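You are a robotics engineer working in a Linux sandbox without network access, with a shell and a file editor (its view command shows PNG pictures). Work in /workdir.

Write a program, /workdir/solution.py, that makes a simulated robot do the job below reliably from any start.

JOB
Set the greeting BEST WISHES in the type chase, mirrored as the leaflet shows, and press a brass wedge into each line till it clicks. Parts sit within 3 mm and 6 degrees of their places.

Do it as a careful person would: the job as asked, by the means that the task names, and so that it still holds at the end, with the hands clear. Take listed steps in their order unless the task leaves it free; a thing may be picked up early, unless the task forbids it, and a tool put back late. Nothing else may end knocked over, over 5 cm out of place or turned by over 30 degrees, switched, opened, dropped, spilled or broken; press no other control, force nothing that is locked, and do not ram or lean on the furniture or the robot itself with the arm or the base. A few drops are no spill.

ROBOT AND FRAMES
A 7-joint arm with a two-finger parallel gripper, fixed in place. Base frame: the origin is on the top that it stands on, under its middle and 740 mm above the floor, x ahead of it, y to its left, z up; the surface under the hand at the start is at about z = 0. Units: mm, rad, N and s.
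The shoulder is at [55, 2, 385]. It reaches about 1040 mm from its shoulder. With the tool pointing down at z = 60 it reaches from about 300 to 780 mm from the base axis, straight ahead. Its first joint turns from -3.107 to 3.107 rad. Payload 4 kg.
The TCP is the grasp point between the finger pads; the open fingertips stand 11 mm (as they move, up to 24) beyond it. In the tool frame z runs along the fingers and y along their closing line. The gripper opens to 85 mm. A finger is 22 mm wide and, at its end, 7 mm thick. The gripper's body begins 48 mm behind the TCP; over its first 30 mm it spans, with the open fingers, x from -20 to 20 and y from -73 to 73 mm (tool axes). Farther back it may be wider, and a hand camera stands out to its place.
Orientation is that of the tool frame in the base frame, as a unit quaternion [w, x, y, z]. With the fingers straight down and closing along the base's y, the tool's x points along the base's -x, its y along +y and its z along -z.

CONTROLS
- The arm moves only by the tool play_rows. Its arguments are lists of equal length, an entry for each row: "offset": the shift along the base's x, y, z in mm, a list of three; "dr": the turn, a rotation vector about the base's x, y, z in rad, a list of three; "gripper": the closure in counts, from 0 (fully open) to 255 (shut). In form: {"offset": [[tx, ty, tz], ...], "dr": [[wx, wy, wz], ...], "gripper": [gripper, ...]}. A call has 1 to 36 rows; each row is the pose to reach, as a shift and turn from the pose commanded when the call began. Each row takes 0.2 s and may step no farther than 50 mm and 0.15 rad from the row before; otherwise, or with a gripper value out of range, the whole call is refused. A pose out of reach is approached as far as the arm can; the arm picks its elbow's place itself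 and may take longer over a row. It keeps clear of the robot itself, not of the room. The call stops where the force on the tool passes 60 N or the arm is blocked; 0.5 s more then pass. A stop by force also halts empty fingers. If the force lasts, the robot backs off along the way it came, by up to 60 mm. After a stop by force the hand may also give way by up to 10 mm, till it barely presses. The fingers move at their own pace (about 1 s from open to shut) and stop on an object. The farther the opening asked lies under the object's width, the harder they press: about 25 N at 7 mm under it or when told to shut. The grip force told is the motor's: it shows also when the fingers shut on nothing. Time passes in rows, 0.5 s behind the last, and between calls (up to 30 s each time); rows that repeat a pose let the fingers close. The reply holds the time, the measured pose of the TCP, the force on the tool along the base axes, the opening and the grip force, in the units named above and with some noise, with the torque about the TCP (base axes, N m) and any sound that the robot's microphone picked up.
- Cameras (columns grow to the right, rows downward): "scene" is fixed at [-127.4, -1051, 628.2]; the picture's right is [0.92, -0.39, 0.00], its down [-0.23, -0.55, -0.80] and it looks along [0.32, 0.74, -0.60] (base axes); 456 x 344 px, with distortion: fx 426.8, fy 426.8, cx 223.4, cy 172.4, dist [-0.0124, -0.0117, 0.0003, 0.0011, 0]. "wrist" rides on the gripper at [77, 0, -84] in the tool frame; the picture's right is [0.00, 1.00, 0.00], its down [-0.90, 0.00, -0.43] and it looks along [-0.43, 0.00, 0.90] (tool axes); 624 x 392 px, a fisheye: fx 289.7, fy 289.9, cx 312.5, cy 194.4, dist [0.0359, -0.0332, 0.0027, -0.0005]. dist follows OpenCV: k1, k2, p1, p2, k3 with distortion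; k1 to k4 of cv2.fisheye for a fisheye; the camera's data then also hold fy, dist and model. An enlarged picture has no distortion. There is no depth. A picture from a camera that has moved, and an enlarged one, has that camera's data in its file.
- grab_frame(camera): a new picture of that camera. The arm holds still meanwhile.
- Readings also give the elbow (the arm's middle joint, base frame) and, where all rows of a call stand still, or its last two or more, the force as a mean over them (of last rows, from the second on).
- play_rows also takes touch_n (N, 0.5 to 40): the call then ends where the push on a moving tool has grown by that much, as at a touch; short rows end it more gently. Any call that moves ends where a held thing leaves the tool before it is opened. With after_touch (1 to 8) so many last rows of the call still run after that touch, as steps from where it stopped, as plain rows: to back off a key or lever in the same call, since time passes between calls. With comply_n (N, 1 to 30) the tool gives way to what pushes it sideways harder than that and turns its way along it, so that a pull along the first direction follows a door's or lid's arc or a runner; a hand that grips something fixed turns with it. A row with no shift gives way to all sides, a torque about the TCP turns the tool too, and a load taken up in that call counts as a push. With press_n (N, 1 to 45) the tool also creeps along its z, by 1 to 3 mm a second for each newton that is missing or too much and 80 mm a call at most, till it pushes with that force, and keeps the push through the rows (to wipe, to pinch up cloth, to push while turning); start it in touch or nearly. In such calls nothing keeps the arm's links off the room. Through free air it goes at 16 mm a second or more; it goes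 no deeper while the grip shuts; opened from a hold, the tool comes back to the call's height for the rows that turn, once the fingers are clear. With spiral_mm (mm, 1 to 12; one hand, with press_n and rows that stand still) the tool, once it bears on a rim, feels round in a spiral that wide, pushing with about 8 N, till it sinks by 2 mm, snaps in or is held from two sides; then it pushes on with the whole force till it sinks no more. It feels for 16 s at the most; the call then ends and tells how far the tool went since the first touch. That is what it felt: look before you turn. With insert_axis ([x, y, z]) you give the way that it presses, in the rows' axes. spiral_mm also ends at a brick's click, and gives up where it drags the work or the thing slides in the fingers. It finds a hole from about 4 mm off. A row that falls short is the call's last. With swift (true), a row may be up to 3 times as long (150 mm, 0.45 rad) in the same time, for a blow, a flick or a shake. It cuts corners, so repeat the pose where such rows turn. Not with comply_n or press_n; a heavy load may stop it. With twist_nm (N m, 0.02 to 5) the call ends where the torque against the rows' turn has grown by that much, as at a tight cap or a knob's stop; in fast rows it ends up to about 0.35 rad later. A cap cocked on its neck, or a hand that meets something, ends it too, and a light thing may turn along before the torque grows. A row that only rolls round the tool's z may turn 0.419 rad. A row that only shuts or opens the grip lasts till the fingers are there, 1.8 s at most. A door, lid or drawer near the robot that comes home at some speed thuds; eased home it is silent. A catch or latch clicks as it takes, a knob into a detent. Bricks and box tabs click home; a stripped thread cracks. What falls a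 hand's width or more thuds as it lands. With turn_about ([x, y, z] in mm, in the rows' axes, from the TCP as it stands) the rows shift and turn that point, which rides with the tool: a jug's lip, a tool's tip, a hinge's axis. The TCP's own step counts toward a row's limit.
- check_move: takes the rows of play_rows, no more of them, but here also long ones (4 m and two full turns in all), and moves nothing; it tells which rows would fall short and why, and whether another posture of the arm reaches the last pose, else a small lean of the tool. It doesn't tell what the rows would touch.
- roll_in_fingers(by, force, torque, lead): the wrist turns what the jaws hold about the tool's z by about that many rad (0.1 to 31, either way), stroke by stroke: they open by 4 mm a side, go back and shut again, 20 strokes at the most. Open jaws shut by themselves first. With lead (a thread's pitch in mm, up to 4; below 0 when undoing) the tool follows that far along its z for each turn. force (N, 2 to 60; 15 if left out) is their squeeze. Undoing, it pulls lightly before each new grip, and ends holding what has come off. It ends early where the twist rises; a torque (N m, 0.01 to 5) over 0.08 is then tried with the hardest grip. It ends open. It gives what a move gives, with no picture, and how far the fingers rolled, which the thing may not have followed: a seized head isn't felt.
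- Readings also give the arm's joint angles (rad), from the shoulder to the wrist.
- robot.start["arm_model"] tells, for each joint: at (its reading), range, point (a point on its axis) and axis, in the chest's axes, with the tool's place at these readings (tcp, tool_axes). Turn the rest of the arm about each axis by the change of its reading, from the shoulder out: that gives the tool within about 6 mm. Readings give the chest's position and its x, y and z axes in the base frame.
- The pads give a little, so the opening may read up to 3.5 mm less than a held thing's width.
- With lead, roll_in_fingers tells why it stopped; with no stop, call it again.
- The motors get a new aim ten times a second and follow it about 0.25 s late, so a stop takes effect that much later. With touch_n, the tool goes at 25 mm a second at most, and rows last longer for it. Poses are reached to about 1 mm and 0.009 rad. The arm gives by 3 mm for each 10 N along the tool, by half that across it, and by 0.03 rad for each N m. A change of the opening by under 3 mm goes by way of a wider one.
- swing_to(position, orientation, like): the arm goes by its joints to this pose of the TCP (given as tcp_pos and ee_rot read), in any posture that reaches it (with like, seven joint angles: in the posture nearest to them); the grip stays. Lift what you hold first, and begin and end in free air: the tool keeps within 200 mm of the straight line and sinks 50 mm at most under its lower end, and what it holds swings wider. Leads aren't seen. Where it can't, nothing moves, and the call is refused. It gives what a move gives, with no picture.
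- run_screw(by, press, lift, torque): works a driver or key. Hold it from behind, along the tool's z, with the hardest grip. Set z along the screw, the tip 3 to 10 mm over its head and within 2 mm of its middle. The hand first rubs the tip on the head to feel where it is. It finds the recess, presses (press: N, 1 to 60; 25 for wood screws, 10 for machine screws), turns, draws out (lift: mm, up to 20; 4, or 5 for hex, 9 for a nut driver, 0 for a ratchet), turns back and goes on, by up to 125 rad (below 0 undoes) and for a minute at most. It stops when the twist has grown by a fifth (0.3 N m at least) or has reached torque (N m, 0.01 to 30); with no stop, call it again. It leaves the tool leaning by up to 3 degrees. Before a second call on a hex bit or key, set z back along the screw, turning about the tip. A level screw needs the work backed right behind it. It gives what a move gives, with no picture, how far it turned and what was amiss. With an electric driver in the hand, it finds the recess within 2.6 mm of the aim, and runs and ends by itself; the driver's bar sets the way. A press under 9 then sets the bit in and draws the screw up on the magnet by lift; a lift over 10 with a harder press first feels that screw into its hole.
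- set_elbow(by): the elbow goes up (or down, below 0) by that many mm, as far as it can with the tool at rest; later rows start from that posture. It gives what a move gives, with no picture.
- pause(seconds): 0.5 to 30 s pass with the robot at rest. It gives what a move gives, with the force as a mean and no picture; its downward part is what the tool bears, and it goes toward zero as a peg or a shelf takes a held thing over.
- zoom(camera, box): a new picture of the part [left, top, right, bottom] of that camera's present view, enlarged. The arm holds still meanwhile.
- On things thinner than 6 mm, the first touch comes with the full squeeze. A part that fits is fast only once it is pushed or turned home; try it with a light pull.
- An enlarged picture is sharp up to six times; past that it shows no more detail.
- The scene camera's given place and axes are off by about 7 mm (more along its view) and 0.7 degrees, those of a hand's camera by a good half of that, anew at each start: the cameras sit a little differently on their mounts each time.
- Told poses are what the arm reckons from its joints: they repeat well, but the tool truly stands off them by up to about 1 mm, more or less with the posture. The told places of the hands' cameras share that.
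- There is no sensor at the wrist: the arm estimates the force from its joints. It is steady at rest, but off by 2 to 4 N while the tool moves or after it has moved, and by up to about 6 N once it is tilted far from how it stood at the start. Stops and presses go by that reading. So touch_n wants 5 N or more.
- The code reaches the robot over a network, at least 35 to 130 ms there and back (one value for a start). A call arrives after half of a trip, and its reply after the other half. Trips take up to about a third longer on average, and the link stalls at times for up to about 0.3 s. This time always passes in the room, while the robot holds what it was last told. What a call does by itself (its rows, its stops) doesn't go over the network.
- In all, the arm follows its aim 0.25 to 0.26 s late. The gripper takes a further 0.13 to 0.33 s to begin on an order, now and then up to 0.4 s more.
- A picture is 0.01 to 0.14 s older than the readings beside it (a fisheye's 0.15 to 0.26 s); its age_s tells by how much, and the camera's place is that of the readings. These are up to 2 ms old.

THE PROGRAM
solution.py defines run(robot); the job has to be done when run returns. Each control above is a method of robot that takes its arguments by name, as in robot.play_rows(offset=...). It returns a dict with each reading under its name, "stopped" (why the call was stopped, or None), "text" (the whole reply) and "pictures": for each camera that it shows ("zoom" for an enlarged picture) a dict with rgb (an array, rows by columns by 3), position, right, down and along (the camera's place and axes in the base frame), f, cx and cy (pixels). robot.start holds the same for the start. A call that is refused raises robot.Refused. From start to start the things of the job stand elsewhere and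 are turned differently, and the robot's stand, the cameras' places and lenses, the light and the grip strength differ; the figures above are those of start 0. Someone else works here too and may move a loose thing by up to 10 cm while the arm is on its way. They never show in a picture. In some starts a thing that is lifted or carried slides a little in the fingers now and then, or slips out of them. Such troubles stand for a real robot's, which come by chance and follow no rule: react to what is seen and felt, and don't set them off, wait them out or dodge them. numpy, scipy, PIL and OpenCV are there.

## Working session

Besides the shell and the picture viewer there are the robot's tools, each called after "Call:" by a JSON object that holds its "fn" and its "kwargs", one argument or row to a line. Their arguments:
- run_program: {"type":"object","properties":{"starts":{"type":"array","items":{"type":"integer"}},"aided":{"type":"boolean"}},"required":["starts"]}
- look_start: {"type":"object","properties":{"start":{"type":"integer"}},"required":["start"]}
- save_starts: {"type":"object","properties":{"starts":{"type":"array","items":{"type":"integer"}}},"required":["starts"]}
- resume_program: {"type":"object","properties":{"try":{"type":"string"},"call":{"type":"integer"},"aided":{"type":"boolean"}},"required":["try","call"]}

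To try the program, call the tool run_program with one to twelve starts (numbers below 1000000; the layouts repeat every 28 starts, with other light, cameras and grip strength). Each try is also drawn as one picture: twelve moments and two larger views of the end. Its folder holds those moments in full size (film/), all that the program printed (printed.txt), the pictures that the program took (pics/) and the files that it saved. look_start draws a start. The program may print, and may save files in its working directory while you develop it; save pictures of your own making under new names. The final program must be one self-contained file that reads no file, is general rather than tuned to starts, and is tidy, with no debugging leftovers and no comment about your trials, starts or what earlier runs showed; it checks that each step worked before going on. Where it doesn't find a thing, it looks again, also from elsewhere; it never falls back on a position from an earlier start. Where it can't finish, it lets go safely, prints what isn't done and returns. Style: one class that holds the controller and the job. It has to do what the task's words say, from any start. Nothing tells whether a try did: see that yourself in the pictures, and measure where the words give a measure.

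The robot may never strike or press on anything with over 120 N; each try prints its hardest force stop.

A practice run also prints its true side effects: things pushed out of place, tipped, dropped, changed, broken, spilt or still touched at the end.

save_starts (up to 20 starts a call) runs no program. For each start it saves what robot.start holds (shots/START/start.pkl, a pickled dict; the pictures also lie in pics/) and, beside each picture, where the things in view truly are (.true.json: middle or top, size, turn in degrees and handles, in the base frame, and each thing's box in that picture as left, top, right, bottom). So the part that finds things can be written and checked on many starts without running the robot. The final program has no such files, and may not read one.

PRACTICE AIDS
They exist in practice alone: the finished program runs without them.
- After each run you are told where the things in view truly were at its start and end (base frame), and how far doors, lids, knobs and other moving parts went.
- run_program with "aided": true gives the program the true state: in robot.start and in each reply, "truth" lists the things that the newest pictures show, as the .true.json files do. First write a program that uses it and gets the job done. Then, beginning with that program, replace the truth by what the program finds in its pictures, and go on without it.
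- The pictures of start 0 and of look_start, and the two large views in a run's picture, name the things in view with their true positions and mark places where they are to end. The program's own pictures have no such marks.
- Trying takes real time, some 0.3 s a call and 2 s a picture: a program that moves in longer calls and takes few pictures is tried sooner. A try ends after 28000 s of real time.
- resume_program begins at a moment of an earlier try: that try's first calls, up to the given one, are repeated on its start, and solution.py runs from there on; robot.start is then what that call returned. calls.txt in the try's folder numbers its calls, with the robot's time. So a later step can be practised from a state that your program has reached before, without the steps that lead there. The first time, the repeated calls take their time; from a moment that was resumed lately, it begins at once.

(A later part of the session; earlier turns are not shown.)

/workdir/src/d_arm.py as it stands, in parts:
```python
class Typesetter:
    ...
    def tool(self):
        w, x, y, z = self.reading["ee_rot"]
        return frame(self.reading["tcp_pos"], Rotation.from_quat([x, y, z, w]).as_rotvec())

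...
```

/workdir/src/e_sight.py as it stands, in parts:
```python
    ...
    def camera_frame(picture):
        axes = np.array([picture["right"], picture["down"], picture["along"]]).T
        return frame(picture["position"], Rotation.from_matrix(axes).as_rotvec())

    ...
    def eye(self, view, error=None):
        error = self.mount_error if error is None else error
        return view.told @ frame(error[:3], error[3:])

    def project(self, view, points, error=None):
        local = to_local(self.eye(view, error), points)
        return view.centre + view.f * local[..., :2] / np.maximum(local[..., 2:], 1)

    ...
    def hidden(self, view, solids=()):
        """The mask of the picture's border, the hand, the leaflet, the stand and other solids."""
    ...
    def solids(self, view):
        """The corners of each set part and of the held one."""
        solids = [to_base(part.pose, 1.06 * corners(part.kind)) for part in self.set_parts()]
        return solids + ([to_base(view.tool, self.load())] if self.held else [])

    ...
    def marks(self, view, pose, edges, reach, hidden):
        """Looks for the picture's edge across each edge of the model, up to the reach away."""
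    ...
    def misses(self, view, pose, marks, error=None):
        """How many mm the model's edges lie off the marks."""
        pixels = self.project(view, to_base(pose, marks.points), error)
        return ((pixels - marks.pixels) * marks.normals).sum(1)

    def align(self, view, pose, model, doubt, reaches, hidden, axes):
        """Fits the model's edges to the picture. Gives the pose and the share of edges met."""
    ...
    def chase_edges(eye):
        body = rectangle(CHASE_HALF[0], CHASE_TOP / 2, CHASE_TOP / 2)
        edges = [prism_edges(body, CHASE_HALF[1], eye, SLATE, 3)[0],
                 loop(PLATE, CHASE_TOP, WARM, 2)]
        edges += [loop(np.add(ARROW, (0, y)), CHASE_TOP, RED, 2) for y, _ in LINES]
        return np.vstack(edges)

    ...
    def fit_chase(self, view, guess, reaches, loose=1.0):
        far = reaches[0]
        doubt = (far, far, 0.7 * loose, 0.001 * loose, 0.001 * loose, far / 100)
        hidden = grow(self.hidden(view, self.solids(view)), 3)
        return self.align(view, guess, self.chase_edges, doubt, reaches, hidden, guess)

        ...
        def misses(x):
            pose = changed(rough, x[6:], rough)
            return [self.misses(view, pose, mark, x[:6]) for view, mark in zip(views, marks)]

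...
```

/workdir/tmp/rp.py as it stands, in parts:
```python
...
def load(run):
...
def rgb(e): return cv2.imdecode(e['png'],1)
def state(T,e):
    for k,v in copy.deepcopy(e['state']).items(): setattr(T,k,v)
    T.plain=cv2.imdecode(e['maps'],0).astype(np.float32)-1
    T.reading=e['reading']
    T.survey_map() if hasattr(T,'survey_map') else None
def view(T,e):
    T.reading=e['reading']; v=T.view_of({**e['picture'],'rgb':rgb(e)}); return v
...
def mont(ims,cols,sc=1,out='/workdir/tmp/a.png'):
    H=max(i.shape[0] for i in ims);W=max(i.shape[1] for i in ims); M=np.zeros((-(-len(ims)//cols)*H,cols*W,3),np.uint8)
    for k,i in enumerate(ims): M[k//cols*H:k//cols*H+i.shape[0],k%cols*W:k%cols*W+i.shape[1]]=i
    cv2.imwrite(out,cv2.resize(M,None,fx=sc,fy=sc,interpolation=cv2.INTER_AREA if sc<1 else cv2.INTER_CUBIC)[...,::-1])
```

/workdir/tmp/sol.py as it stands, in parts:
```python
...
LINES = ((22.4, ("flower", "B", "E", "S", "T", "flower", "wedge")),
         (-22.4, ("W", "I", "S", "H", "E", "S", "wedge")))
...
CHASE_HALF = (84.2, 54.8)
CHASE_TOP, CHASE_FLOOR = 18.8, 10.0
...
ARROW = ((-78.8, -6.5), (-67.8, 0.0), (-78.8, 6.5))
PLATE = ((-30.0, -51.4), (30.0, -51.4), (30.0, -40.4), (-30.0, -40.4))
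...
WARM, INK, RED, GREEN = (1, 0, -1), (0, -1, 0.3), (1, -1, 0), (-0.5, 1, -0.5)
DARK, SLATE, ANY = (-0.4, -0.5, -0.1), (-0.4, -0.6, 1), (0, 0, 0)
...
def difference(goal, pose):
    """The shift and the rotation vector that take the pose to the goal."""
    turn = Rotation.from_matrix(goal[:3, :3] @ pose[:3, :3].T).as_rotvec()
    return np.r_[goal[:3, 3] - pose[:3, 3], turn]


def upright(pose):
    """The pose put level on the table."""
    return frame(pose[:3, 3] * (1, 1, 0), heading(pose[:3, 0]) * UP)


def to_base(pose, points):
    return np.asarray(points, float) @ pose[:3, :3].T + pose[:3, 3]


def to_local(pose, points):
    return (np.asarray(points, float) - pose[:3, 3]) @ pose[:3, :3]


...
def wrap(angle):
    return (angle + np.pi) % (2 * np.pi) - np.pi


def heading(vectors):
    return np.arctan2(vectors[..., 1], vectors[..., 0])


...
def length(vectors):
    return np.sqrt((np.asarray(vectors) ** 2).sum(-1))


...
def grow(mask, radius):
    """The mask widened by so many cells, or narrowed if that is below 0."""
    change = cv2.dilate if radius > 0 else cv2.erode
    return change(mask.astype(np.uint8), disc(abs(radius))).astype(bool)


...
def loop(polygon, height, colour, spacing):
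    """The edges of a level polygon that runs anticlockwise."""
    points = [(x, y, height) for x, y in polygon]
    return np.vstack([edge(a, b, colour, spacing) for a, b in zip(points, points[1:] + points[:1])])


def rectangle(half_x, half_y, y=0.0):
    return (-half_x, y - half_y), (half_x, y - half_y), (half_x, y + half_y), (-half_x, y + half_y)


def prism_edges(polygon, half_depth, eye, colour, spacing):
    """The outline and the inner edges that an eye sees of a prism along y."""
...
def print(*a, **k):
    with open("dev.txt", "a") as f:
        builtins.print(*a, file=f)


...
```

Call:
{"fn": "run_program", "kwargs": {
  "starts": [5,8,10,13,15,18,22,2]
}}

```text
start 5: the program ran to its end; ended at 545 s after 438 calls; force stops 0; side effects: none; picture: runs/022_start5/film.png
truly, at the start (base frame, mm): type chase middle [501.0, -139.0, 10.0], turned 145.0 degrees; flower block middle [487.0, 86.0, 16.0], turned 49.0 degrees; letter b block middle [688.0, -454.0, 12.0], turned -95.0 degrees; letter e block middle [341.0, 112.0, 16.0], turned 130.0 degrees; letter s block middle [620.0, -269.0, 16.0], turned -54.0 degrees; letter t block middle [358.0, -191.0, 12.0], turned 164.0 degrees; flower block middle [671.0, -312.0, 16.0], turned -29.0 degrees; letter w block middle [660.0, -43.0, 12.0], turned -46.0 degrees; letter i block middle [614.0, -108.0, 12.0], turned -79.0 degrees; letter s block middle [711.0, -188.0, 16.0], turned -113.0 degrees; letter h block middle [399.0, 26.0, 16.0], turned 151.0 degrees; letter e block middle [758.0, -209.0, 16.0], turned -85.0 degrees; letter s block middle [409.0, 279.0, 12.0], turned 22.0 degrees; brass wedge middle [490.0, 226.0, 11.0], turned -1.0 degrees; brass wedge middle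 [539.0, -465.0, 11.0], turned 141.0 degrees; greeting leaflet middle [744.0, 73.0, 133.0], turned -45.0 degrees
truly, at the end (base frame, mm): type chase middle [501.0, -139.0, 10.0], turned 145.0 degrees; flower block middle [444.0, -126.0, 22.0], turned -35.0 degrees; letter b block middle [460.0, -137.0, 22.0], turned 145.0 degrees; letter e block middle [475.0, -147.0, 22.0], turned 145.0 degrees; letter s block middle [502.0, -112.0, 22.0], turned 145.0 degrees; letter t block middle [504.0, -167.0, 22.0], turned 145.0 degrees; flower block middle [520.0, -179.0, 22.0], turned -35.0 degrees; letter w block middle [474.0, -92.0, 22.0], turned 145.0 degrees; letter i block middle [490.0, -104.0, 22.0], turned 145.0 degrees; letter s block middle [489.0, -157.0, 22.0], turned 145.0 degrees; letter h block middle [517.0, -123.0, 22.0], turned 145.0 degrees; letter e block middle [534.0, -134.0, 22.0], turned 145.0 degrees; letter s block middle [548.0, -144.0, 22.0], turned 145.0 degrees; brass wedge middle [561.0, -153.0, 21.0], turned 145.0 degrees; brass wedge middle [535.0, -190.0, 21.0], turned 144.0 degrees; cream type tray middle [395.0, 57.0, 6.0], turned -43.0 degrees
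END setbacks 0 open 0

start 8: the program ran to its end; ended at 550 s after 473 calls; force stops 0; side effects: none; picture: runs/022_start8/film.png
truly, at the start (base frame, mm): type chase middle [524.0, 170.0, 10.0], turned 46.0 degrees; flower block middle [412.0, 205.0, 12.0], turned 49.0 degrees; letter b block middle [480.0, 15.0, 16.0], turned -130.0 degrees; letter e block middle [407.0, 337.0, 12.0], turned -157.0 degrees; letter s block middle [262.0, 16.0, 16.0], turned -61.0 degrees; letter t block middle [781.0, 260.0, 16.0], turned -41.0 degrees; flower block middle [493.0, -178.0, 12.0], turned 158.0 degrees; letter w block middle [824.0, 438.0, 12.0], turned 12.0 degrees; letter i block middle [294.0, -98.0, 12.0], turned -80.0 degrees; letter s block middle [471.0, 255.0, 12.0], turned -64.0 degrees; letter h block middle [565.0, 31.0, 12.0], turned 72.0 degrees; letter e block middle [348.0, -13.0, 16.0], turned -123.0 degrees; letter s block middle [681.0, 317.0, 16.0], turned -141.0 degrees; brass wedge middle [746.0, 150.0, 11.0], turned -131.0 degrees; brass wedge middle [325.0, 210.0, 11.0], turned 126.0 degrees; letter a block middle [706.0, 351.0, 16.0], turned -139.0 degrees
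truly, at the end (base frame, mm): type chase middle [524.0, 170.0, 10.0], turned 46.0 degrees; flower block middle [546.0, 224.0, 22.0], turned 46.0 degrees; letter b block middle [532.0, 210.0, 22.0], turned 46.0 degrees; letter e block middle [520.0, 197.0, 22.0], turned 46.0 degrees; letter s block middle [512.0, 125.0, 22.0], turned 46.0 degrees; letter t block middle [495.0, 172.0, 22.0], turned 46.0 degrees; flower block middle [481.0, 158.0, 22.0], turned -134.0 degrees; letter w block middle [575.0, 190.0, 22.0], turned 46.0 degrees; letter i block middle [561.0, 175.0, 22.0], turned -134.0 degrees; letter s block middle [508.0, 185.0, 22.0], turned 46.0 degrees; letter h block middle [537.0, 152.0, 22.0], turned 46.0 degrees; letter e block middle [524.0, 137.0, 22.0], turned 46.0 degrees; letter s block middle [551.0, 165.0, 22.0], turned 46.0 degrees; brass wedge middle [500.0, 113.0, 21.0], turned -135.0 degrees; brass wedge middle [468.0, 145.0, 21.0], turned 45.0 degrees; letter r block middle [397.0, 48.0, 16.0], turned -128.0 degrees
END setbacks 2 open 0

start 10: the program ran to its end; ended at 500 s after 405 calls; force stops 0; side effects: none; picture: runs/022_start10/film.png
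truly, at the start (base frame, mm): type chase middle [357.0, 306.0, 10.0], turned 2.0 degrees; flower block middle [109.0, 314.0, 16.0], turned -62.0 degrees; letter b block middle [378.0, 153.0, 12.0], turned 176.0 degrees; letter e block middle [111.0, 499.0, 12.0], turned 22.0 degrees; letter s block middle [621.0, 474.0, 12.0], turned -7.0 degrees; letter t block middle [333.0, 213.0, 12.0], turned -98.0 degrees; flower block middle [301.0, 422.0, 12.0], turned 79.0 degrees; letter w block middle [378.0, 400.0, 12.0], turned -122.0 degrees; letter i block middle [455.0, 168.0, 12.0], turned -131.0 degrees; letter s block middle [714.0, 284.0, 12.0], turned -103.0 degrees; letter h block middle [-2.0, 464.0, 12.0], turned 6.0 degrees; letter e block middle [514.0, 377.0, 16.0], turned 68.0 degrees; letter s block middle [444.0, 409.0, 12.0], turned -112.0 degrees; brass wedge middle [382.0, 207.0, 11.0], turned 44.0 degrees; brass wedge middle [494.0, 91.0, 11.0], turned -11.0 degrees; cream type tray middle [130.0, 288.0, 6.0], turned 8.0 degrees
truly, at the end (base frame, mm): type chase middle [357.0, 306.0, 10.0], turned 2.0 degrees; flower block middle [317.0, 327.0, 22.0], turned -178.0 degrees; letter b block middle [391.0, 329.0, 22.0], turned 2.0 degrees; letter e block middle [334.0, 282.0, 22.0], turned 2.0 degrees; letter s block middle [317.0, 282.0, 22.0], turned 2.0 degrees; letter t block middle [337.0, 328.0, 22.0], turned 2.0 degrees; flower block middle [410.0, 330.0, 22.0], turned 2.0 degrees; letter w block middle [407.0, 285.0, 22.0], turned 2.0 degrees; letter i block middle [387.0, 285.0, 22.0], turned 2.0 degrees; letter s block middle [373.0, 284.0, 22.0], turned 2.0 degrees; letter h block middle [354.0, 283.0, 22.0], turned 2.0 degrees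; letter e block middle [372.0, 329.0, 22.0], turned 2.0 degrees; letter s block middle [356.0, 328.0, 22.0], turned 2.0 degrees; brass wedge middle [301.0, 281.0, 21.0], turned 3.0 degrees; brass wedge middle [299.0, 326.0, 21.0], turned 3.0 degrees; cream type tray middle [130.0, 288.0, 6.0], turned 8.0 degrees
END setbacks 0 open 0

start 13: the program ran to its end; ended at 567 s after 457 calls; force stops 0; side effects: none; picture: runs/022_start13/film.png
truly, at the start (base frame, mm): type chase middle [475.0, 60.0, 10.0], turned -134.0 degrees; flower block middle [810.0, 205.0, 12.0], turned 86.0 degrees; letter b block middle [253.0, 130.0, 12.0], turned 140.0 degrees; letter e block middle [796.0, 266.0, 12.0], turned 5.0 degrees; letter s block middle [563.0, 20.0, 12.0], turned -22.0 degrees; letter t block middle [358.0, 222.0, 12.0], turned 28.0 degrees; flower block middle [245.0, 180.0, 12.0], turned 108.0 degrees; letter w block middle [415.0, 205.0, 12.0], turned -63.0 degrees; letter i block middle [410.0, -68.0, 16.0], turned 127.0 degrees; letter s block middle [327.0, 117.0, 12.0], turned 179.0 degrees; letter h block middle [665.0, 205.0, 16.0], turned -19.0 degrees; letter e block middle [456.0, -288.0, 12.0], turned -6.0 degrees; letter s block middle [673.0, 384.0, 12.0], turned -67.0 degrees; brass wedge middle [734.0, 190.0, 15.0], turned -2.0 degrees; brass wedge middle [242.0, -170.0, 11.0], turned -98.0 degrees; letter a block middle [636.0, 286.0, 16.0], turned -137.0 degrees
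truly, at the end (base frame, mm): type chase middle [475.0, 60.0, 10.0], turned -134.0 degrees; flower block middle [518.0, 73.0, 22.0], turned 46.0 degrees; letter b block middle [467.0, 20.0, 22.0], turned -134.0 degrees; letter e block middle [476.0, 93.0, 22.0], turned -134.0 degrees; letter s block middle [488.0, 106.0, 22.0], turned -134.0 degrees; letter t block middle [505.0, 58.0, 22.0], turned -134.0 degrees; flower block middle [454.0, 5.0, 22.0], turned 46.0 degrees; letter w block middle [425.0, 40.0, 22.0], turned -134.0 degrees; letter i block middle [439.0, 54.0, 22.0], turned -134.0 degrees; letter s block middle [492.0, 45.0, 22.0], turned -134.0 degrees; letter h block middle [462.0, 78.0, 22.0], turned -134.0 degrees; letter e block middle [480.0, 33.0, 22.0], turned -134.0 degrees; letter s block middle [449.0, 64.0, 22.0], turned -134.0 degrees; brass wedge middle [531.0, 86.0, 21.0], turned 46.0 degrees; brass wedge middle [499.0, 117.0, 21.0], turned -134.0 degrees; letter r block middle [325.0, -25.0, 16.0], turned -127.0 degrees
END setbacks 0 open 0

start 15: the program ran to its end; ended at 582 s after 490 calls; force stops 0; side effects: none; picture: runs/022_start15/film.png
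truly, at the start (base frame, mm): type chase middle [302.0, -464.0, 10.0], turned 97.0 degrees; flower block middle [515.0, -137.0, 12.0], turned -95.0 degrees; letter b block middle [242.0, -797.0, 16.0], turned 0.0 degrees; letter e block middle [276.0, -111.0, 12.0], turned 84.0 degrees; letter s block middle [104.0, -621.0, 12.0], turned 33.0 degrees; letter t block middle [348.0, -70.0, 12.0], turned 88.0 degrees; flower block middle [220.0, -590.0, 12.0], turned -1.0 degrees; letter w block middle [342.0, -207.0, 16.0], turned 42.0 degrees; letter i block middle [441.0, -383.0, 12.0], turned 125.0 degrees; letter s block middle [438.0, -742.0, 16.0], turned 49.0 degrees; letter h block middle [400.0, -558.0, 12.0], turned 29.0 degrees; letter e block middle [445.0, -445.0, 12.0], turned 44.0 degrees; letter s block middle [104.0, -415.0, 12.0], turned 117.0 degrees; brass wedge middle [183.0, -452.0, 11.0], turned 118.0 degrees; brass wedge middle [190.0, -523.0, 11.0], turned 89.0 degrees; letter r block middle [303.0, -679.0, 16.0], turned -79.0 degrees
truly, at the end (base frame, mm): type chase middle [302.0, -464.0, 10.0], turned 97.0 degrees; flower block middle [273.0, -413.0, 22.0], turned -83.0 degrees; letter b block middle [275.0, -432.0, 22.0], turned 97.0 degrees; letter e block middle [327.0, -485.0, 22.0], turned 97.0 degrees; letter s block middle [322.0, -446.0, 22.0], turned 97.0 degrees; letter t block middle [282.0, -485.0, 22.0], turned 97.0 degrees; flower block middle [284.0, -505.0, 22.0], turned -83.0 degrees; letter w block middle [318.0, -412.0, 22.0], turned 97.0 degrees; letter i block middle [321.0, -432.0, 22.0], turned 97.0 degrees; letter s block middle [329.0, -502.0, 22.0], turned 97.0 degrees; letter h block middle [325.0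, -465.0, 22.0], turned 97.0 degrees; letter e block middle [278.0, -450.0, 22.0], turned 97.0 degrees; letter s block middle [279.0, -467.0, 22.0], turned 97.0 degrees; brass wedge middle [287.0, -523.0, 21.0], turned 96.0 degrees; brass wedge middle [331.0, -518.0, 21.0], turned 97.0 degrees; cream type tray middle [328.0, -240.0, 6.0], turned -90.0 degrees
END setbacks 2 open 0

start 18: the program ran to its end; ended at 532 s after 434 calls; force stops 0; side effects: none; picture: runs/022_start18/film.png
truly, at the start (base frame, mm): type chase middle [559.0, -122.0, 10.0], turned -46.0 degrees; flower block middle [416.0, -141.0, 12.0], turned -139.0 degrees; letter b block middle [490.0, -177.0, 12.0], turned 66.0 degrees; letter e block middle [313.0, 173.0, 12.0], turned -55.0 degrees; letter s block middle [490.0, -368.0, 12.0], turned -145.0 degrees; letter t block middle [602.0, -30.0, 12.0], turned -82.0 degrees; flower block middle [676.0, -86.0, 12.0], turned 23.0 degrees; letter w block middle [593.0, 36.0, 12.0], turned -179.0 degrees; letter i block middle [743.0, -296.0, 16.0], turned 114.0 degrees; letter s block middle [644.0, -313.0, 16.0], turned 28.0 degrees; letter h block middle [364.0, 237.0, 12.0], turned -156.0 degrees; letter e block middle [800.0, -134.0, 12.0], turned -124.0 degrees; letter s block middle [457.0, 23.0, 16.0], turned 73.0 degrees; brass wedge middle [376.0, -161.0, 11.0], turned -26.0 degrees; brass wedge middle [916.0, -201.0, 11.0], turned -6.0 degrees; greeting leaflet middle [744.0, 93.0, 133.0], turned -45.0 degrees
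truly, at the end (base frame, mm): type chase middle [559.0, -122.0, 10.0], turned -46.0 degrees; flower block middle [548.0, -79.0, 22.0], turned 134.0 degrees; letter b block middle [599.0, -132.0, 22.0], turned -46.0 degrees; letter e block middle [586.0, -119.0, 22.0], turned -46.0 degrees; letter s block middle [553.0, -149.0, 22.0], turned -46.0 degrees; letter t block middle [562.0, -94.0, 22.0], turned -46.0 degrees; flower block middle [612.0, -146.0, 22.0], turned -46.0 degrees; letter w block middle [577.0, -174.0, 22.0], turned -46.0 degrees; letter i block middle [563.0, -159.0, 22.0], turned 134.0 degrees; letter s block middle [575.0, -107.0, 22.0], turned -46.0 degrees; letter h block middle [540.0, -135.0, 22.0], turned -46.0 degrees; letter e block middle [526.0, -120.0, 22.0], turned -46.0 degrees; letter s block middle [514.0, -108.0, 22.0], turned -46.0 degrees; brass wedge middle [536.0, -65.0, 21.0], turned -47.0 degrees; brass wedge middle [503.0, -96.0, 21.0], turned 134.0 degrees; cream type tray middle [398.0, 55.0, 6.0], turned -47.0 degrees
END setbacks 0 open 0

start 22: the program ran to its end; ended at 574 s after 446 calls; force stops 0; side effects: none; picture: runs/022_start22/film.png
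truly, at the start (base frame, mm): type chase middle [234.0, -378.0, 10.0], turned -91.0 degrees; flower block middle [87.0, -278.0, 12.0], turned -102.0 degrees; letter b block middle [99.0, -417.0, 12.0], turned 57.0 degrees; letter e block middle [325.0, -103.0, 16.0], turned 99.0 degrees; letter s block middle [68.0, -520.0, 12.0], turned -153.0 degrees; letter t block middle [339.0, -255.0, 12.0], turned 102.0 degrees; flower block middle [283.0, -259.0, 12.0], turned -138.0 degrees; letter w block middle [88.0, -347.0, 12.0], turned 137.0 degrees; letter i block middle [344.0, -547.0, 16.0], turned -47.0 degrees; letter s block middle [106.0, -607.0, 12.0], turned 98.0 degrees; letter h block middle [501.0, -114.0, 12.0], turned -162.0 degrees; letter e block middle [511.0, -639.0, 12.0], turned 137.0 degrees; letter s block middle [340.0, -318.0, 12.0], turned -143.0 degrees; brass wedge middle [419.0, -40.0, 11.0], turned 98.0 degrees; brass wedge middle [357.0, -406.0, 11.0], turned -5.0 degrees; greeting leaflet middle [542.0, -360.0, 133.0], turned -90.0 degrees
truly, at the end (base frame, mm): type chase middle [234.0, -378.0, 10.0], turned -91.0 degrees; flower block middle [257.0, -339.0, 22.0], turned -91.0 degrees; letter b block middle [256.0, -413.0, 22.0], turned -91.0 degrees; letter e block middle [256.0, -395.0, 22.0], turned -91.0 degrees; letter s block middle [212.0, -393.0, 22.0], turned -91.0 degrees; letter t block middle [257.0, -360.0, 22.0], turned -91.0 degrees; flower block middle [256.0, -433.0, 22.0], turned 89.0 degrees; letter w block middle [211.0, -427.0, 22.0], turned -91.0 degrees; letter i block middle [211.0, -407.0, 22.0], turned -91.0 degrees; letter s block middle [212.0, -337.0, 22.0], turned -91.0 degrees; letter h block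 middle [212.0, -373.0, 22.0], turned -91.0 degrees; letter e block middle [212.0, -353.0, 22.0], turned -91.0 degrees; letter s block middle [256.0, -378.0, 22.0], turned -91.0 degrees; brass wedge middle [213.0, -320.0, 21.0], turned -91.0 degrees; brass wedge middle [257.0, -321.0, 21.0], turned -91.0 degrees; cream type tray middle [276.0, -130.0, 6.0], turned -89.0 degrees
END setbacks 1 open 0

start 2: the program ran to its end; ended at 647 s after 471 calls; force stops 0; side effects: none; picture: runs/022_start2/film.png
truly, at the start (base frame, mm): type chase middle [173.0, -420.0, 10.0], turned 28.0 degrees; flower block middle [21.0, -347.0, 12.0], turned 97.0 degrees; letter b block middle [190.0, -756.0, 12.0], turned 46.0 degrees; letter e block middle [345.0, -452.0, 12.0], turned -152.0 degrees; letter s block middle [4.0, -423.0, 12.0], turned -117.0 degrees; letter t block middle [254.0, -245.0, 16.0], turned 79.0 degrees; flower block middle [20.0, -675.0, 12.0], turned -116.0 degrees; letter w block middle [317.0, -386.0, 12.0], turned -88.0 degrees; letter i block middle [478.0, -623.0, 12.0], turned 49.0 degrees; letter s block middle [158.0, -556.0, 16.0], turned -121.0 degrees; letter h block middle [282.0, -135.0, 16.0], turned -107.0 degrees; letter e block middle [68.0, -573.0, 12.0], turned -108.0 degrees; letter s block middle [41.0, -308.0, 12.0], turned -92.0 degrees; brass wedge middle [240.0, -153.0, 15.0], turned 137.0 degrees; brass wedge middle [298.0, -435.0, 11.0], turned 37.0 degrees; greeting leaflet middle [482.0, -308.0, 133.0], turned -93.0 degrees
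truly, at the end (base frame, mm): type chase middle [173.0, -420.0, 10.0], turned 28.0 degrees; flower block middle [128.0, -418.0, 22.0], turned -152.0 degrees; letter b block middle [193.0, -384.0, 22.0], turned 28.0 degrees; letter e block middle [177.0, -392.0, 22.0], turned 28.0 degrees; letter s block middle [162.0, -400.0, 22.0], turned 28.0 degrees; letter t block middle [146.0, -408.0, 22.0], turned 28.0 degrees; flower block middle [211.0, -375.0, 22.0], turned -152.0 degrees; letter w block middle [227.0, -416.0, 22.0], turned 28.0 degrees; letter i block middle [209.0, -426.0, 22.0], turned 28.0 degrees; letter s block middle [197.0, -432.0, 22.0], turned 28.0 degrees; letter h block middle [180.0, -441.0, 22.0], turned 28.0 degrees; letter e block middle [162.0, -451.0, 22.0], turned 28.0 degrees; letter s block middle [147.0, -458.0, 22.0], turned 28.0 degrees; brass wedge middle [133.0, -466.0, 21.0], turned 28.0 degrees; brass wedge middle [112.0, -427.0, 21.0], turned -152.0 degrees; letter r block middle [198.0, -588.0, 16.0], turned -82.0 degrees
END setbacks 2 open 0
```

```bash
cd /workdir; for s in 5 8 10 13 15 18 22 2; do echo "== $s snaps $(grep -c snap runs/022_start$s/dev.txt) pops $(grep -c ' pop ' runs/022_start$s/dev.txt)"; grep -E 'Setback|drag|search|Not done|left the tool|snap.*press| pop |OUT|False' runs/022_start$s/dev.txt | cut -c1-170; done
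```

```text
== 5 snaps 2 pops 0
== 8 snaps 2 pops 0
Setback: the I did not go into the line
Setback: the wedge is not where it was
== 10 snaps 2 pops 0
== 13 snaps 2 pops 0
== 15 snaps 2 pops 0
Setback: the wedge slipped out of the fingers
[483s #131]   ! stopped in row 2: the held thing left the tool; the commanded pose is now the measured one None F [1.4, -1.3, 4.0] at [190.0, -527.6, 96.7] w 16.4  ['step
Setback: the arm stopped on its way
[483s #131] search wedge
== 18 snaps 2 pops 0
== 22 snaps 2 pops 0
Setback: the H did not go into the line
== 2 snaps 2 pops 0
Setback: the fingers did not get hold of the flower
[107s #61]   chase False [0.0, 0.0, 0.0] [0.0, 0.0, -0.0]
Setback: the flower is not where it was
[355s #99]   chase False [0.0, 0.0, 0.0] [0.0, 0.0, -0.0]
[360s #101]   chase False [0.0, 0.0, 0.0] [-0.0, -0.0, -0.0]
[365s #103]   chase False [-0.0, -0.0, 0.0] [0.0, 0.0, 0.0]
[371s #105]   chase False [0.0, 0.0, 0.0] [-0.0, -0.0, 0.0]
[376s #107]   chase False [-0.0, -0.0, 0.0] [-0.0, -0.0, -0.0]
[393s #111]   chase False [-0.0, -0.0, 0.0] [-0.0, 0.0, -0.0]
```

```bash
cd /workdir; grep -B5 -A4 'did not go' runs/022_start8/dev.txt runs/022_start22/dev.txt | cut -d/ -f3- | cut -c9-190; echo; grep -B3 -A7 'wedge slipped' runs/022_start15/dev.txt | cut -c1-200; echo; grep -A14 '355s #99' runs/022_start2/dev.txt | cut -c1-150; cat > tmp/t26.py <<'E'
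from rp import *
T,L=load('022_start2'); ims=[]
for i in (98,99,100,102,104,106,107,110):
    state(T,L[i]); v=view(T,L[i]); im=rgb(L[i]).copy()
    pose,share=T.fit_chase(v,upright(T.chase),(3,1.5,.8))
    h=grow(T.hidden(v,T.solids(v)),3)
    e=T.chase_edges(to_local(pose,T.eye(v)[:3,3])); m=T.marks(v,pose,e,.8,h)
    for u in T.project(v,to_base(pose,e[:,:3])): cv2.circle(im,tuple(np.round(u).astype(int)),2,(255,0,0),-1)
    for u,d in zip(m.pixels,T.misses(v,pose,m)): cv2.circle(im,tuple(np.round(u).astype(int)),2,(0,255,0) if abs(d)<.5 else (255,255,0),-1)
    print(i,L[i]['by'][-2:],round(share,2)); ims.append(im)
mont(ims,4,.62)
E
cd tmp; python3 t26.py
```

```text
[279s #99] pick W [823.3, 439.2, -0.1] yaw 11.8 tilt 0.1 score 0.8 cost 5.1 open 40 tool [12.0, 40.0, -0.0]
[285s #99] put_down W
[298s #103] pick W [519.1, 379.8, -0.1] yaw 30.1 tilt 0.0 score 0.79 cost 0.1 open 40 tool [30.0, 0.0, -0.0]
[323s #107] pick I [293.4, -98.5, -0.1] yaw -80.1 tilt 0.3 score 0.79 cost 2.0 open 40 tool [100.0, -0.0, 0.0]
[332s #109]   hold True [1.1, -1.0, -1.6] [-0.0, 0.2, 0.0] w 24.1
Setback: the I did not go into the line
[357s #113] pick S [679.2, 317.3, 3.8] yaw -141.2 tilt 0.1 score 0.74 cost 0.4 open 40 tool [39.0, 0.0, 0.0]
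[369s #115]   hold True [-0.8, -1.1, 2.0] [-0.1, 1.3, 0.1] w 24.1
[384s #117] pick H [564.7, 32.6, -0.1] yaw 72.0 tilt 0.1 score 0.79 cost 0.5 open 40 tool [-108.0, -0.0, -0.0]
[404s #121] pick E [348.5, -12.6, 3.8] yaw -123.4 tilt 0.1 score 0.8 cost 1.0 open 40 tool [-123.0, -0.0, -0.0]

[373s #118]   hold True [1.3, 0.1, -1.1] [0.0, 3.2, 0.0] w 22.4
[381s #118] unwind [0.445, 0.876, 0.164, 2.124, 1.438, 0.377, -2.793]
[396s #118] unwound [-1.421, 0.297, -0.002, 1.604, -0.002, 1.237, 0.002] [125.3, -416.6, 375.7]
[402s #119] pick H [500.9, -38.6, -0.1] yaw -149.5 tilt 0.1 score 0.82 cost 0.5 open 40 tool [-150.0, -0.0, 0.0]
[419s #121]   ! stopped in row 5: touch None F [-0.2, 2.1, 1.3] at [213.8, -369.8, 55.4] w 24.1  ['attempt', 'step', 'set_part', 'glide']
Setback: the H did not go into the line
[441s #125] pick E [511.7, -638.7, -0.1] yaw 136.3 tilt 0.2 score 0.73 cost 8.3 open 47 tool [-61.0, 10.0, 8.0]
[447s #125] put_down E
[447s #126]   hold True [2.5, 0.6, -0.5] [-0.2, 0.2, 0.2] w 24.1
[460s #129] pick E [320.4, -538.9, 3.9] yaw 119.4 tilt 0.1 score 0.78 cost 0.6 open 40 tool [-61.0, -0.0, -0.0]

[454s #126] unwound [-1.302, 0.298, 0.04, 1.602, -0.012, 1.241, 0.01] [160.7, -409.6, 375.9]
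[457s #128]   hold True [-1.7, 0.3, -1.4] [0.1, 1.4, -0.1] w 24.0
[477s #131] pick wedge [189.7, -522.7, -0.1] yaw -91.2 tilt 0.5 score 0.86 cost 0.1 open 40 tool [-91.0, -0.0, 0.0]
Setback: the wedge slipped out of the fingers
[483s #131]   ! stopped in row 2: the held thing left the tool; the commanded pose is now the measured one None F [1.4, -1.3, 4.0] at [190.0, -527.6, 96.7] w 16.4  ['step', 'scan', 'look', 'travel']
Setback: the arm stopped on its way
[483s #131] search wedge
[512s #156] pick wedge [176.9, -521.4, 11.8] yaw -92.6 tilt 90.5 score 0.77 cost 5.7 open 30 tool [177.0, -30.0, 0.0]
[517s #156] put_down wedge
[537s #160] pick wedge [179.7, -499.3, -0.2] yaw 164.7 tilt 0.2 score 0.83 cost 0.1 open 40 tool [-15.0, -0.0, -0.0]
[554s #162]   ! None snap F [2.3, -1.7, 4.9] at [331.6, -524.9, 45.0] w 24.0  ['step', 'set_part', 'push_home', 'glide']

[355s #99]   chase False [0.0, 0.0, 0.0] [0.0, 0.0, -0.0]
[360s #101]   chase False [0.0, 0.0, 0.0] [-0.0, -0.0, -0.0]
[365s #103]   chase False [-0.0, -0.0, 0.0] [0.0, 0.0, 0.0]
[371s #105]   chase False [0.0, 0.0, 0.0] [-0.0, -0.0, 0.0]
[376s #107]   chase False [-0.0, -0.0, 0.0] [-0.0, -0.0, -0.0]
[393s #111]   chase False [-0.0, -0.0, 0.0] [-0.0, 0.0, -0.0]
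[396s #113]   seat W [-0.1, 0.1, -0.1] [-0.3, -0.0, -0.1] 0.76 0.73
[404s #114] pick I [477.8, -622.0, -0.1] yaw -130.3 tilt 0.3 score 0.84 cost 4.7 open 28 tool [-40.0, 20.0, 0.0]
[410s #114] put_down I
[428s #118] pick I [40.8, -498.5, -0.1] yaw -119.9 tilt 0.2 score 0.79 cost 0.2 open 40 tool [-120.0, -0.0, -0.0]
[436s #120]   hold True [-1.8, 0.5, 2.4] [-0.0, 1.9, 0.1] w 23.9
[448s #121]   seat I [-1.2, -0.4, 0.5] [-0.1, -0.2, 0.4] 0.81 0.87
[453s #122] pick S [158.2, -554.8, 3.9] yaw -121.1 tilt 0.2 score 0.82 cost 0.7 open 40 tool [-121.0, -0.0, -0.0]
[481s #126] pick H [281.8, -135.0, 3.9] yaw -106.8 tilt 0.2 score 0.77 cost 2.0 open 40 tool [73.0, 0.0, -0.0]
[512s #130] pick E [68.4, -571.3, -0.1] yaw -107.7 tilt 0.2 score 0.79 cost 0.2 open 40 tool [-108.0, -0.0, -0.0]
98 ['step', 'set_part'] 0.59
99 ['find_chase', 'look'] 0.85
100 ['step', 'set_part'] 0.58
102 ['step', 'set_part'] 0.59
104 ['step', 'set_part'] 0.58
106 ['step', 'set_part'] 0.58
107 ['find_chase', 'look'] 0.84
110 ['step', 'set_part'] 0.49
```

View /workdir/tmp/a.png

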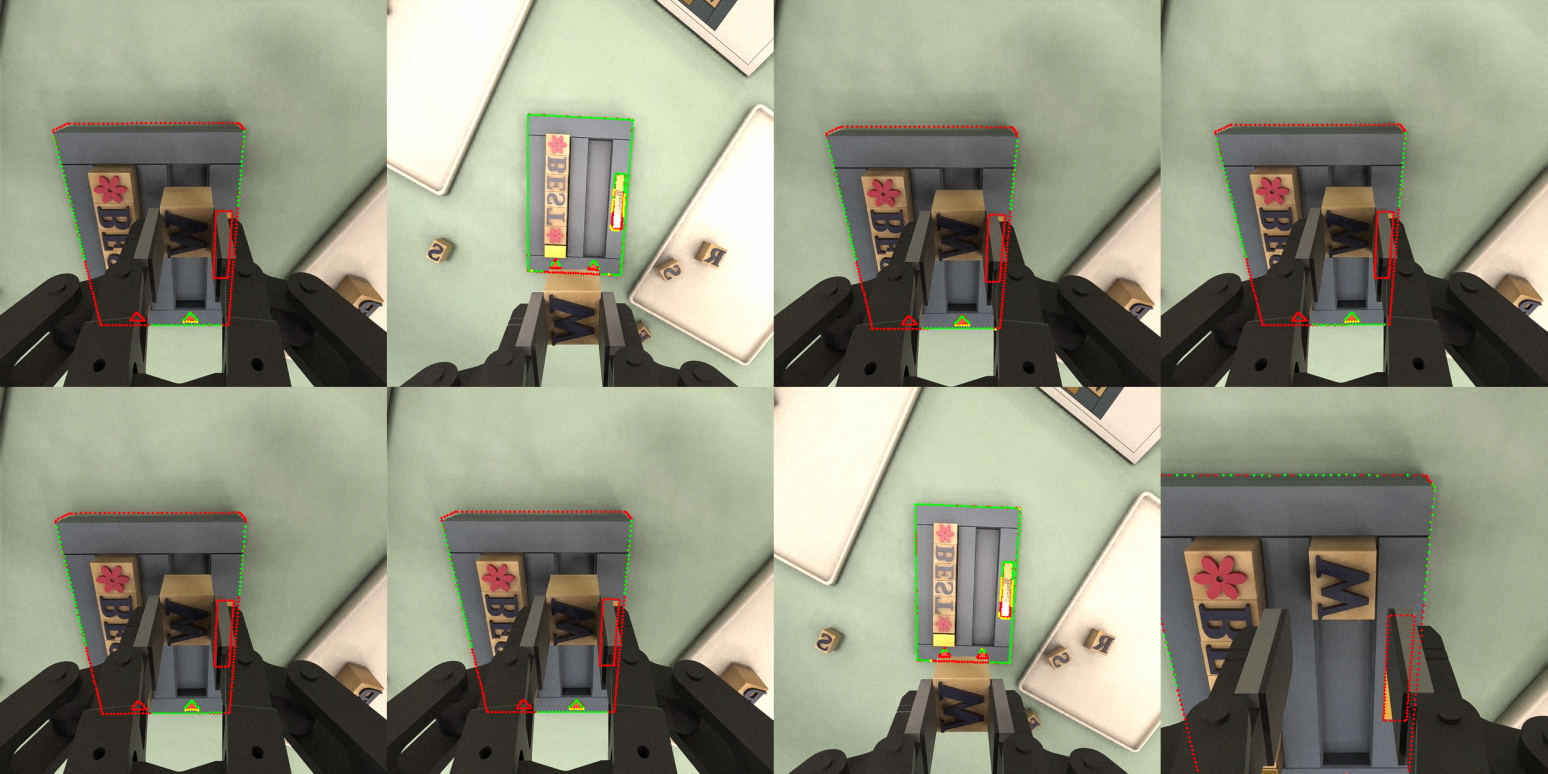

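```bash
cd /workdir; cat > tmp/t27.py <<'E'
from rp import *
for run,idx in (('022_start8',range(106,113)),('022_start22',range(118,125))):
    T,L=load(run)
    for i in idx:
        e=L[i]; st=e['state']; T.reading=e['reading']
        tl=np.linalg.inv(st['chase'])@T.tool()
        print(run,i,e['by'][-3:],'t',e['reading']['time'],'chase',P_(st['chase']),'| tool in chase',R_(tl[:3,3]),'| grip',st['held'] and R_(st['held'].grip[:3,3]), [R_(s.seat[0,3]-s.x) for s in st['slots'][7:] if s.seat is not None])
E
cd tmp; python3 t27.py | sed "s/'//g; s/022_start//" | cut -c1-220; grep -E '^[0-9]+ (33[0-9]|34[0-9])\.' ../runs/022_start8/calls.txt | tr '\n' ';' | cut -c1-900; grep -h 'truly' -r ../runs/022_start8/printed.txt | head -1 | cut -c1-100; ls ../runs/022_start8
```

```text
8 106 [fetch, fetch, confirm] t 321.7 chase [522.0, 170.0, -0.3] yaw 45.4 tilt 0.0 | tool in chase [-355.8, -30.3, 87.2] | grip None [1.0]
8 107 [attempt, step, set_part] t 332.3 chase [522.0, 170.0, -0.3] yaw 45.4 tilt 0.0 | tool in chase [19.4, -21.2, 80.7] | grip [7.3, -0.0, 36.0] [1.0]
8 108 [set_part, see_hold, see_hold] t 332.3 chase [521.3, 169.4, -1.5] yaw 45.7 tilt 0.0 | tool in chase [20.2, -21.4, 81.9] | grip [7.3, -0.0, 36.0] [1.0]
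8 109 [attempt, step, set_part] t 341.6 chase [521.3, 169.4, -1.5] yaw 45.7 tilt 0.0 | tool in chase [18.5, -22.8, 79.4] | grip [8.5, -1.0, 34.4] [1.0]
8 110 [set_part, see_hold, see_hold] t 341.6 chase [522.0, 169.9, -0.4] yaw 45.6 tilt 0.0 | tool in chase [17.7, -22.6, 78.2] | grip [8.5, -1.0, 34.4] [1.0]
8 111 [attempt, step, set_part] t 352.3 chase [522.0, 169.9, -0.4] yaw 45.6 tilt 0.0 | tool in chase [21.2, -23.6, 83.1] | grip None [1.0, 0.0]
8 112 [fetch, fetch, confirm] t 355.9 chase [521.7, 169.3, -0.2] yaw 45.5 tilt 0.0 | tool in chase [223.3, -11.3, 91.5] | grip None [1.0, -0.9]
22 118 [fetch, fetch, confirm] t 400.4 chase [233.8, -376.6, -0.1] yaw -91.5 tilt 0.1 | tool in chase [-346.1, 259.4, 88.2] | grip None [1.0, 1.4, 1.1]
22 119 [attempt, step, set_part] t 412.0 chase [233.8, -376.6, -0.1] yaw -91.5 tilt 0.1 | tool in chase [-8.6, -23.1, 81.1] | grip [2.1, -0.0, 36.0] [1.0, 1.4, 1.1]
22 120 [set_part, see_hold, see_hold] t 412.0 chase [235.2, -377.7, 0.4] yaw -91.0 tilt 0.0 | tool in chase [-10.0, -24.5, 80.5] | grip [2.1, -0.0, 36.0] [1.0, 1.4, 1.1]
22 121 [attempt, step, set_part] t 421.4 chase [235.2, -377.7, 0.4] yaw -91.0 tilt 0.0 | tool in chase [-7.9, -21.4, 81.8] | grip [1.7, 0.9, 36.7] [1.0, 1.4, 1.1]
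22 122 [set_part, see_hold, see_hold] t 421.4 chase [233.7, -377.6, 0.2] yaw -91.5 tilt 0.0 | tool in chase [-7.7, -19.9, 82.0] | grip [1.7, 0.9, 36.7] [1.0, 1.4, 1.1]
22 123 [attempt, step, set_part] t 432.8 chase [233.7, -377.6, 0.2] yaw -91.5 tilt 0.0 | tool in chase [-4.6, -20.9, 87.0] | grip None [1.0, 1.4, 1.1, 0.0]
22 124 [fetch, fetch, confirm] t 438.9 chase [233.9, -377.8, 0.2] yaw -91.5 tilt 0.0 | tool in chase [248.8, 271.4, 80.2] | grip None [1.0, 1.4, 1.1, 0.1]
294 332.3 s play_rows;295 332.4 s zoom;296 332.5 s zoom;297 333.3 s play_rows;298 334.6 s play_rows;299 335.3 s play_rows;300 336.0 s play_rows;301 336.8 s play_rows;302 338.3 s play_rows;303 339.1 s play_rows;304 340.0 s play_rows;305 341.6 s play_rows;306 341.6 s zoom;307 341.7 s zoom;308 342.5 s play_rows;309 343.8 s play_rows;310 344.5 s play_rows;311 345.2 s play_rows;312 346.0 s play_rows;313 347.5 s play_rows;314 349.1 s play_rows;
calls.txt
dev.txt
film
film.png
pics
printed.txt
solution.py
start.pkl
views.pkl
```

```bash
cd /workdir/tmp; cat > t28.py <<'E'
from rp import *
import os,sol
from multiprocessing import Pool
def mkedges(low,top,inner=None):
    def f(eye):
        body=rectangle(CHASE_HALF[0],CHASE_TOP/2,CHASE_TOP/2)
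        out,inn=prism_edges(body,CHASE_HALF[1],eye,top,3)
        out[out[:,2]<CHASE_TOP-.5,6:]=low
        edges=[out,loop(PLATE,CHASE_TOP,WARM,2)]+[loop(np.add(ARROW,(0,y)),CHASE_TOP,RED,2) for y,_ in LINES]
        if inner: edges.append(inn[inn[:,2]>CHASE_TOP-.5])
        return np.vstack(edges)
    return f
S,D=np.array(SLATE),np.array(DARK)
V={'base':mkedges(S,S),'low+.3':mkedges(S+.3*D,S),'low+.6':mkedges(S+.6*D,S),'all+.2':mkedges(S+.4*D,S+.2*D),'low+.3 inner':mkedges(S+.3*D,S,1)}
def job(run):
    T,L=load(run); out={k:[] for k in V}
    for i,e in enumerate(L):
        if e['by'][-1]!='set_part' or e['state']['held'] is None: continue
        for k,v in copy.deepcopy(e['state']).items(): setattr(T,k,v)
        v=view(T,e); h=grow(T.hidden(v,T.solids(v)),3)
        ref=upright(L[7]['state']['chase']); 
        # entry height point under the tool, as seen from the camera
        p=to_local(ref,T.tool()[:3,3]); p[2]=CHASE_TOP
        for k,f in V.items():
            pose,share=T.align(v,upright(T.chase),f,(3,3,.7,.001,.001,.03),(3,1.5,.8),h,upright(T.chase))
            d=to_local(ref,to_base(pose,p))-p
            out[k].append((share,*d,np.sign(T.tool()[:3,0]@ref[:3,0]),np.degrees(wrap(heading(pose[:3,0])-heading(ref[:3,0])))))
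    res={}
    for k,a in out.items():
        a=np.array(a)
        for s in (-1,1):
            m=a[:,4]==s
            if m.any(): a[m,1:3]-=np.median(a[m,1:3],0)
        a[:,5]-=np.median(a[:,5]); res[k]=a
    return res
if __name__=='__main__':
    runs=[r for r in sorted(os.listdir('/workdir/runs')) if r[:3] in('017','021','022')]
    with Pool(2) as p: R=p.map(job,runs)
    for k in V:
        a=np.vstack([r[k] for r in R])
        print(k.ljust(14),len(a),'share',R_(np.percentile(a[:,0],[0,1,5,50]),2),'|dx|',R_(np.percentile(abs(a[:,1]),[50,95,100]),2),'|dy|',R_(np.percentile(abs(a[:,2]),[50,95,99,100]),2),'dz',R_(np.percentile(a[:,3],[0,5,50,95,100]),1),'yaw',R_(np.percentile(abs(a[:,5]),[50,95,100]),2))
E
time OMP_NUM_THREADS=1 python3 t28.py
```

```text
base           301 share [0.58, 0.58, 0.66, 0.9] |dx| [0.2, 0.9, 1.99] |dy| [0.14, 0.62, 0.96, 1.37] dz [-1.5, -0.6, -0.1, 0.3, 0.6] yaw [0.04, 0.3, 0.61]
low+.3         301 share [0.72, 0.78, 0.8, 0.9] |dx| [0.19, 0.73, 1.72] |dy| [0.14, 0.62, 0.96, 1.37] dz [-1.4, -0.7, -0.1, 0.4, 0.6] yaw [0.04, 0.29, 0.61]
low+.6         301 share [0.72, 0.78, 0.8, 0.9] |dx| [0.18, 0.69, 1.77] |dy| [0.14, 0.62, 0.98, 1.37] dz [-1.5, -0.6, -0.1, 0.4, 0.7] yaw [0.04, 0.3, 0.61]
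all+.2         301 share [0.73, 0.77, 0.8, 0.91] |dx| [0.19, 0.69, 1.73] |dy| [0.14, 0.63, 0.97, 1.37] dz [-1.3, -0.5, -0.0, 0.5, 0.9] yaw [0.04, 0.29, 0.6]
low+.3 inner   301 share [0.71, 0.74, 0.76, 0.9] |dx| [0.11, 0.43, 0.78] |dy| [0.14, 0.63, 0.94, 1.37] dz [-1.4, -0.6, -0.1, 0.4, 0.6] yaw [0.04, 0.29, 0.61]
real	0m9.697s
user	0m15.475s
sys	0m1.197s
```

```bash
cd /workdir/tmp; cat > t29.py <<'E'
from rp import *
import os
rows=[]
for run in [r for r in sorted(os.listdir('/workdir/runs')) if r[:3] in('021','022')]:
    T,L=load(run); ref=upright(L[7]['state']['chase']); rr=[]
    for i,e in enumerate(L[:-1]):
        if e['by'][-1]!='set_part' or e['state']['held'] is None or 'see_hold' not in L[i+1]['by']: continue
        T.reading=e['reading']; a=T.tool()@T.mount; b=T.camera_frame(e['picture']); c=T.camera_frame(L[i+1]['picture'])
        ch=L[i+1]['state']['chase']; p=to_local(ref,T.tool()[:3,3]); p[2]=CHASE_TOP; d=to_local(ref,to_base(ch,p))-p
        rr.append([int(run.split('start')[1]),i,length(difference(b,a)[:3]),length(difference(c,b)[:3]),1000*length(difference(c,b)[3:]),d[1],np.sign(T.tool()[:3,0]@ref[:3,0]),e['picture'].get('age_s',0)])
    rr=np.array(rr)
    for s in (-1,1):
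        m=rr[:,6]==s
        if m.any(): rr[m,5]-=np.median(rr[m,5])
    rows+=list(rr)
r=np.array(rows); np.set_printoptions(suppress=True,precision=2,linewidth=150)
print(np.percentile(r[:,2:5],[50,90,100],axis=0)); print(r[np.argsort(-abs(r[:,5]))[:12]]); print(np.corrcoef(abs(r[:,5]),r[:,2])[0,1],np.corrcoef(abs(r[:,5]),r[:,3])[0,1])
E
python3 t29.py
```

```text
[[0.48 0.1  0.18]
 [0.76 0.17 0.32]
 [1.91 0.77 5.45]]
[[ 22.   119.     1.91   0.3    0.35   1.37   1.     0.19]
 [  6.    74.     0.53   0.1    0.21   1.28   1.     0.19]
 [ 14.    69.     0.66   0.14   0.28  -1.05   1.     0.24]
 [ 13.   136.     0.48   0.     0.13   0.96  -1.     0.24]
 [ 26.    95.     0.73   0.1    0.23  -0.79   1.     0.17]
 [ 13.    99.     0.49   0.1    0.17   0.71  -1.     0.24]
 [ 22.    94.     0.07   0.1    0.12  -0.7    1.     0.17]
 [ 22.    74.     0.41   0.1    0.25   0.7   -1.     0.19]
 [ 26.    90.     0.84   0.1    0.21  -0.69   1.     0.19]
 [ 12.   128.     0.59   0.1    0.05  -0.66   1.     0.2 ]
 [ 18.   112.     0.34   0.1    0.17  -0.63   1.     0.16]
 [ 26.   152.     0.76   0.1    0.26  -0.63   1.     0.18]]
0.2502135404697955 0.11964556639271255
```

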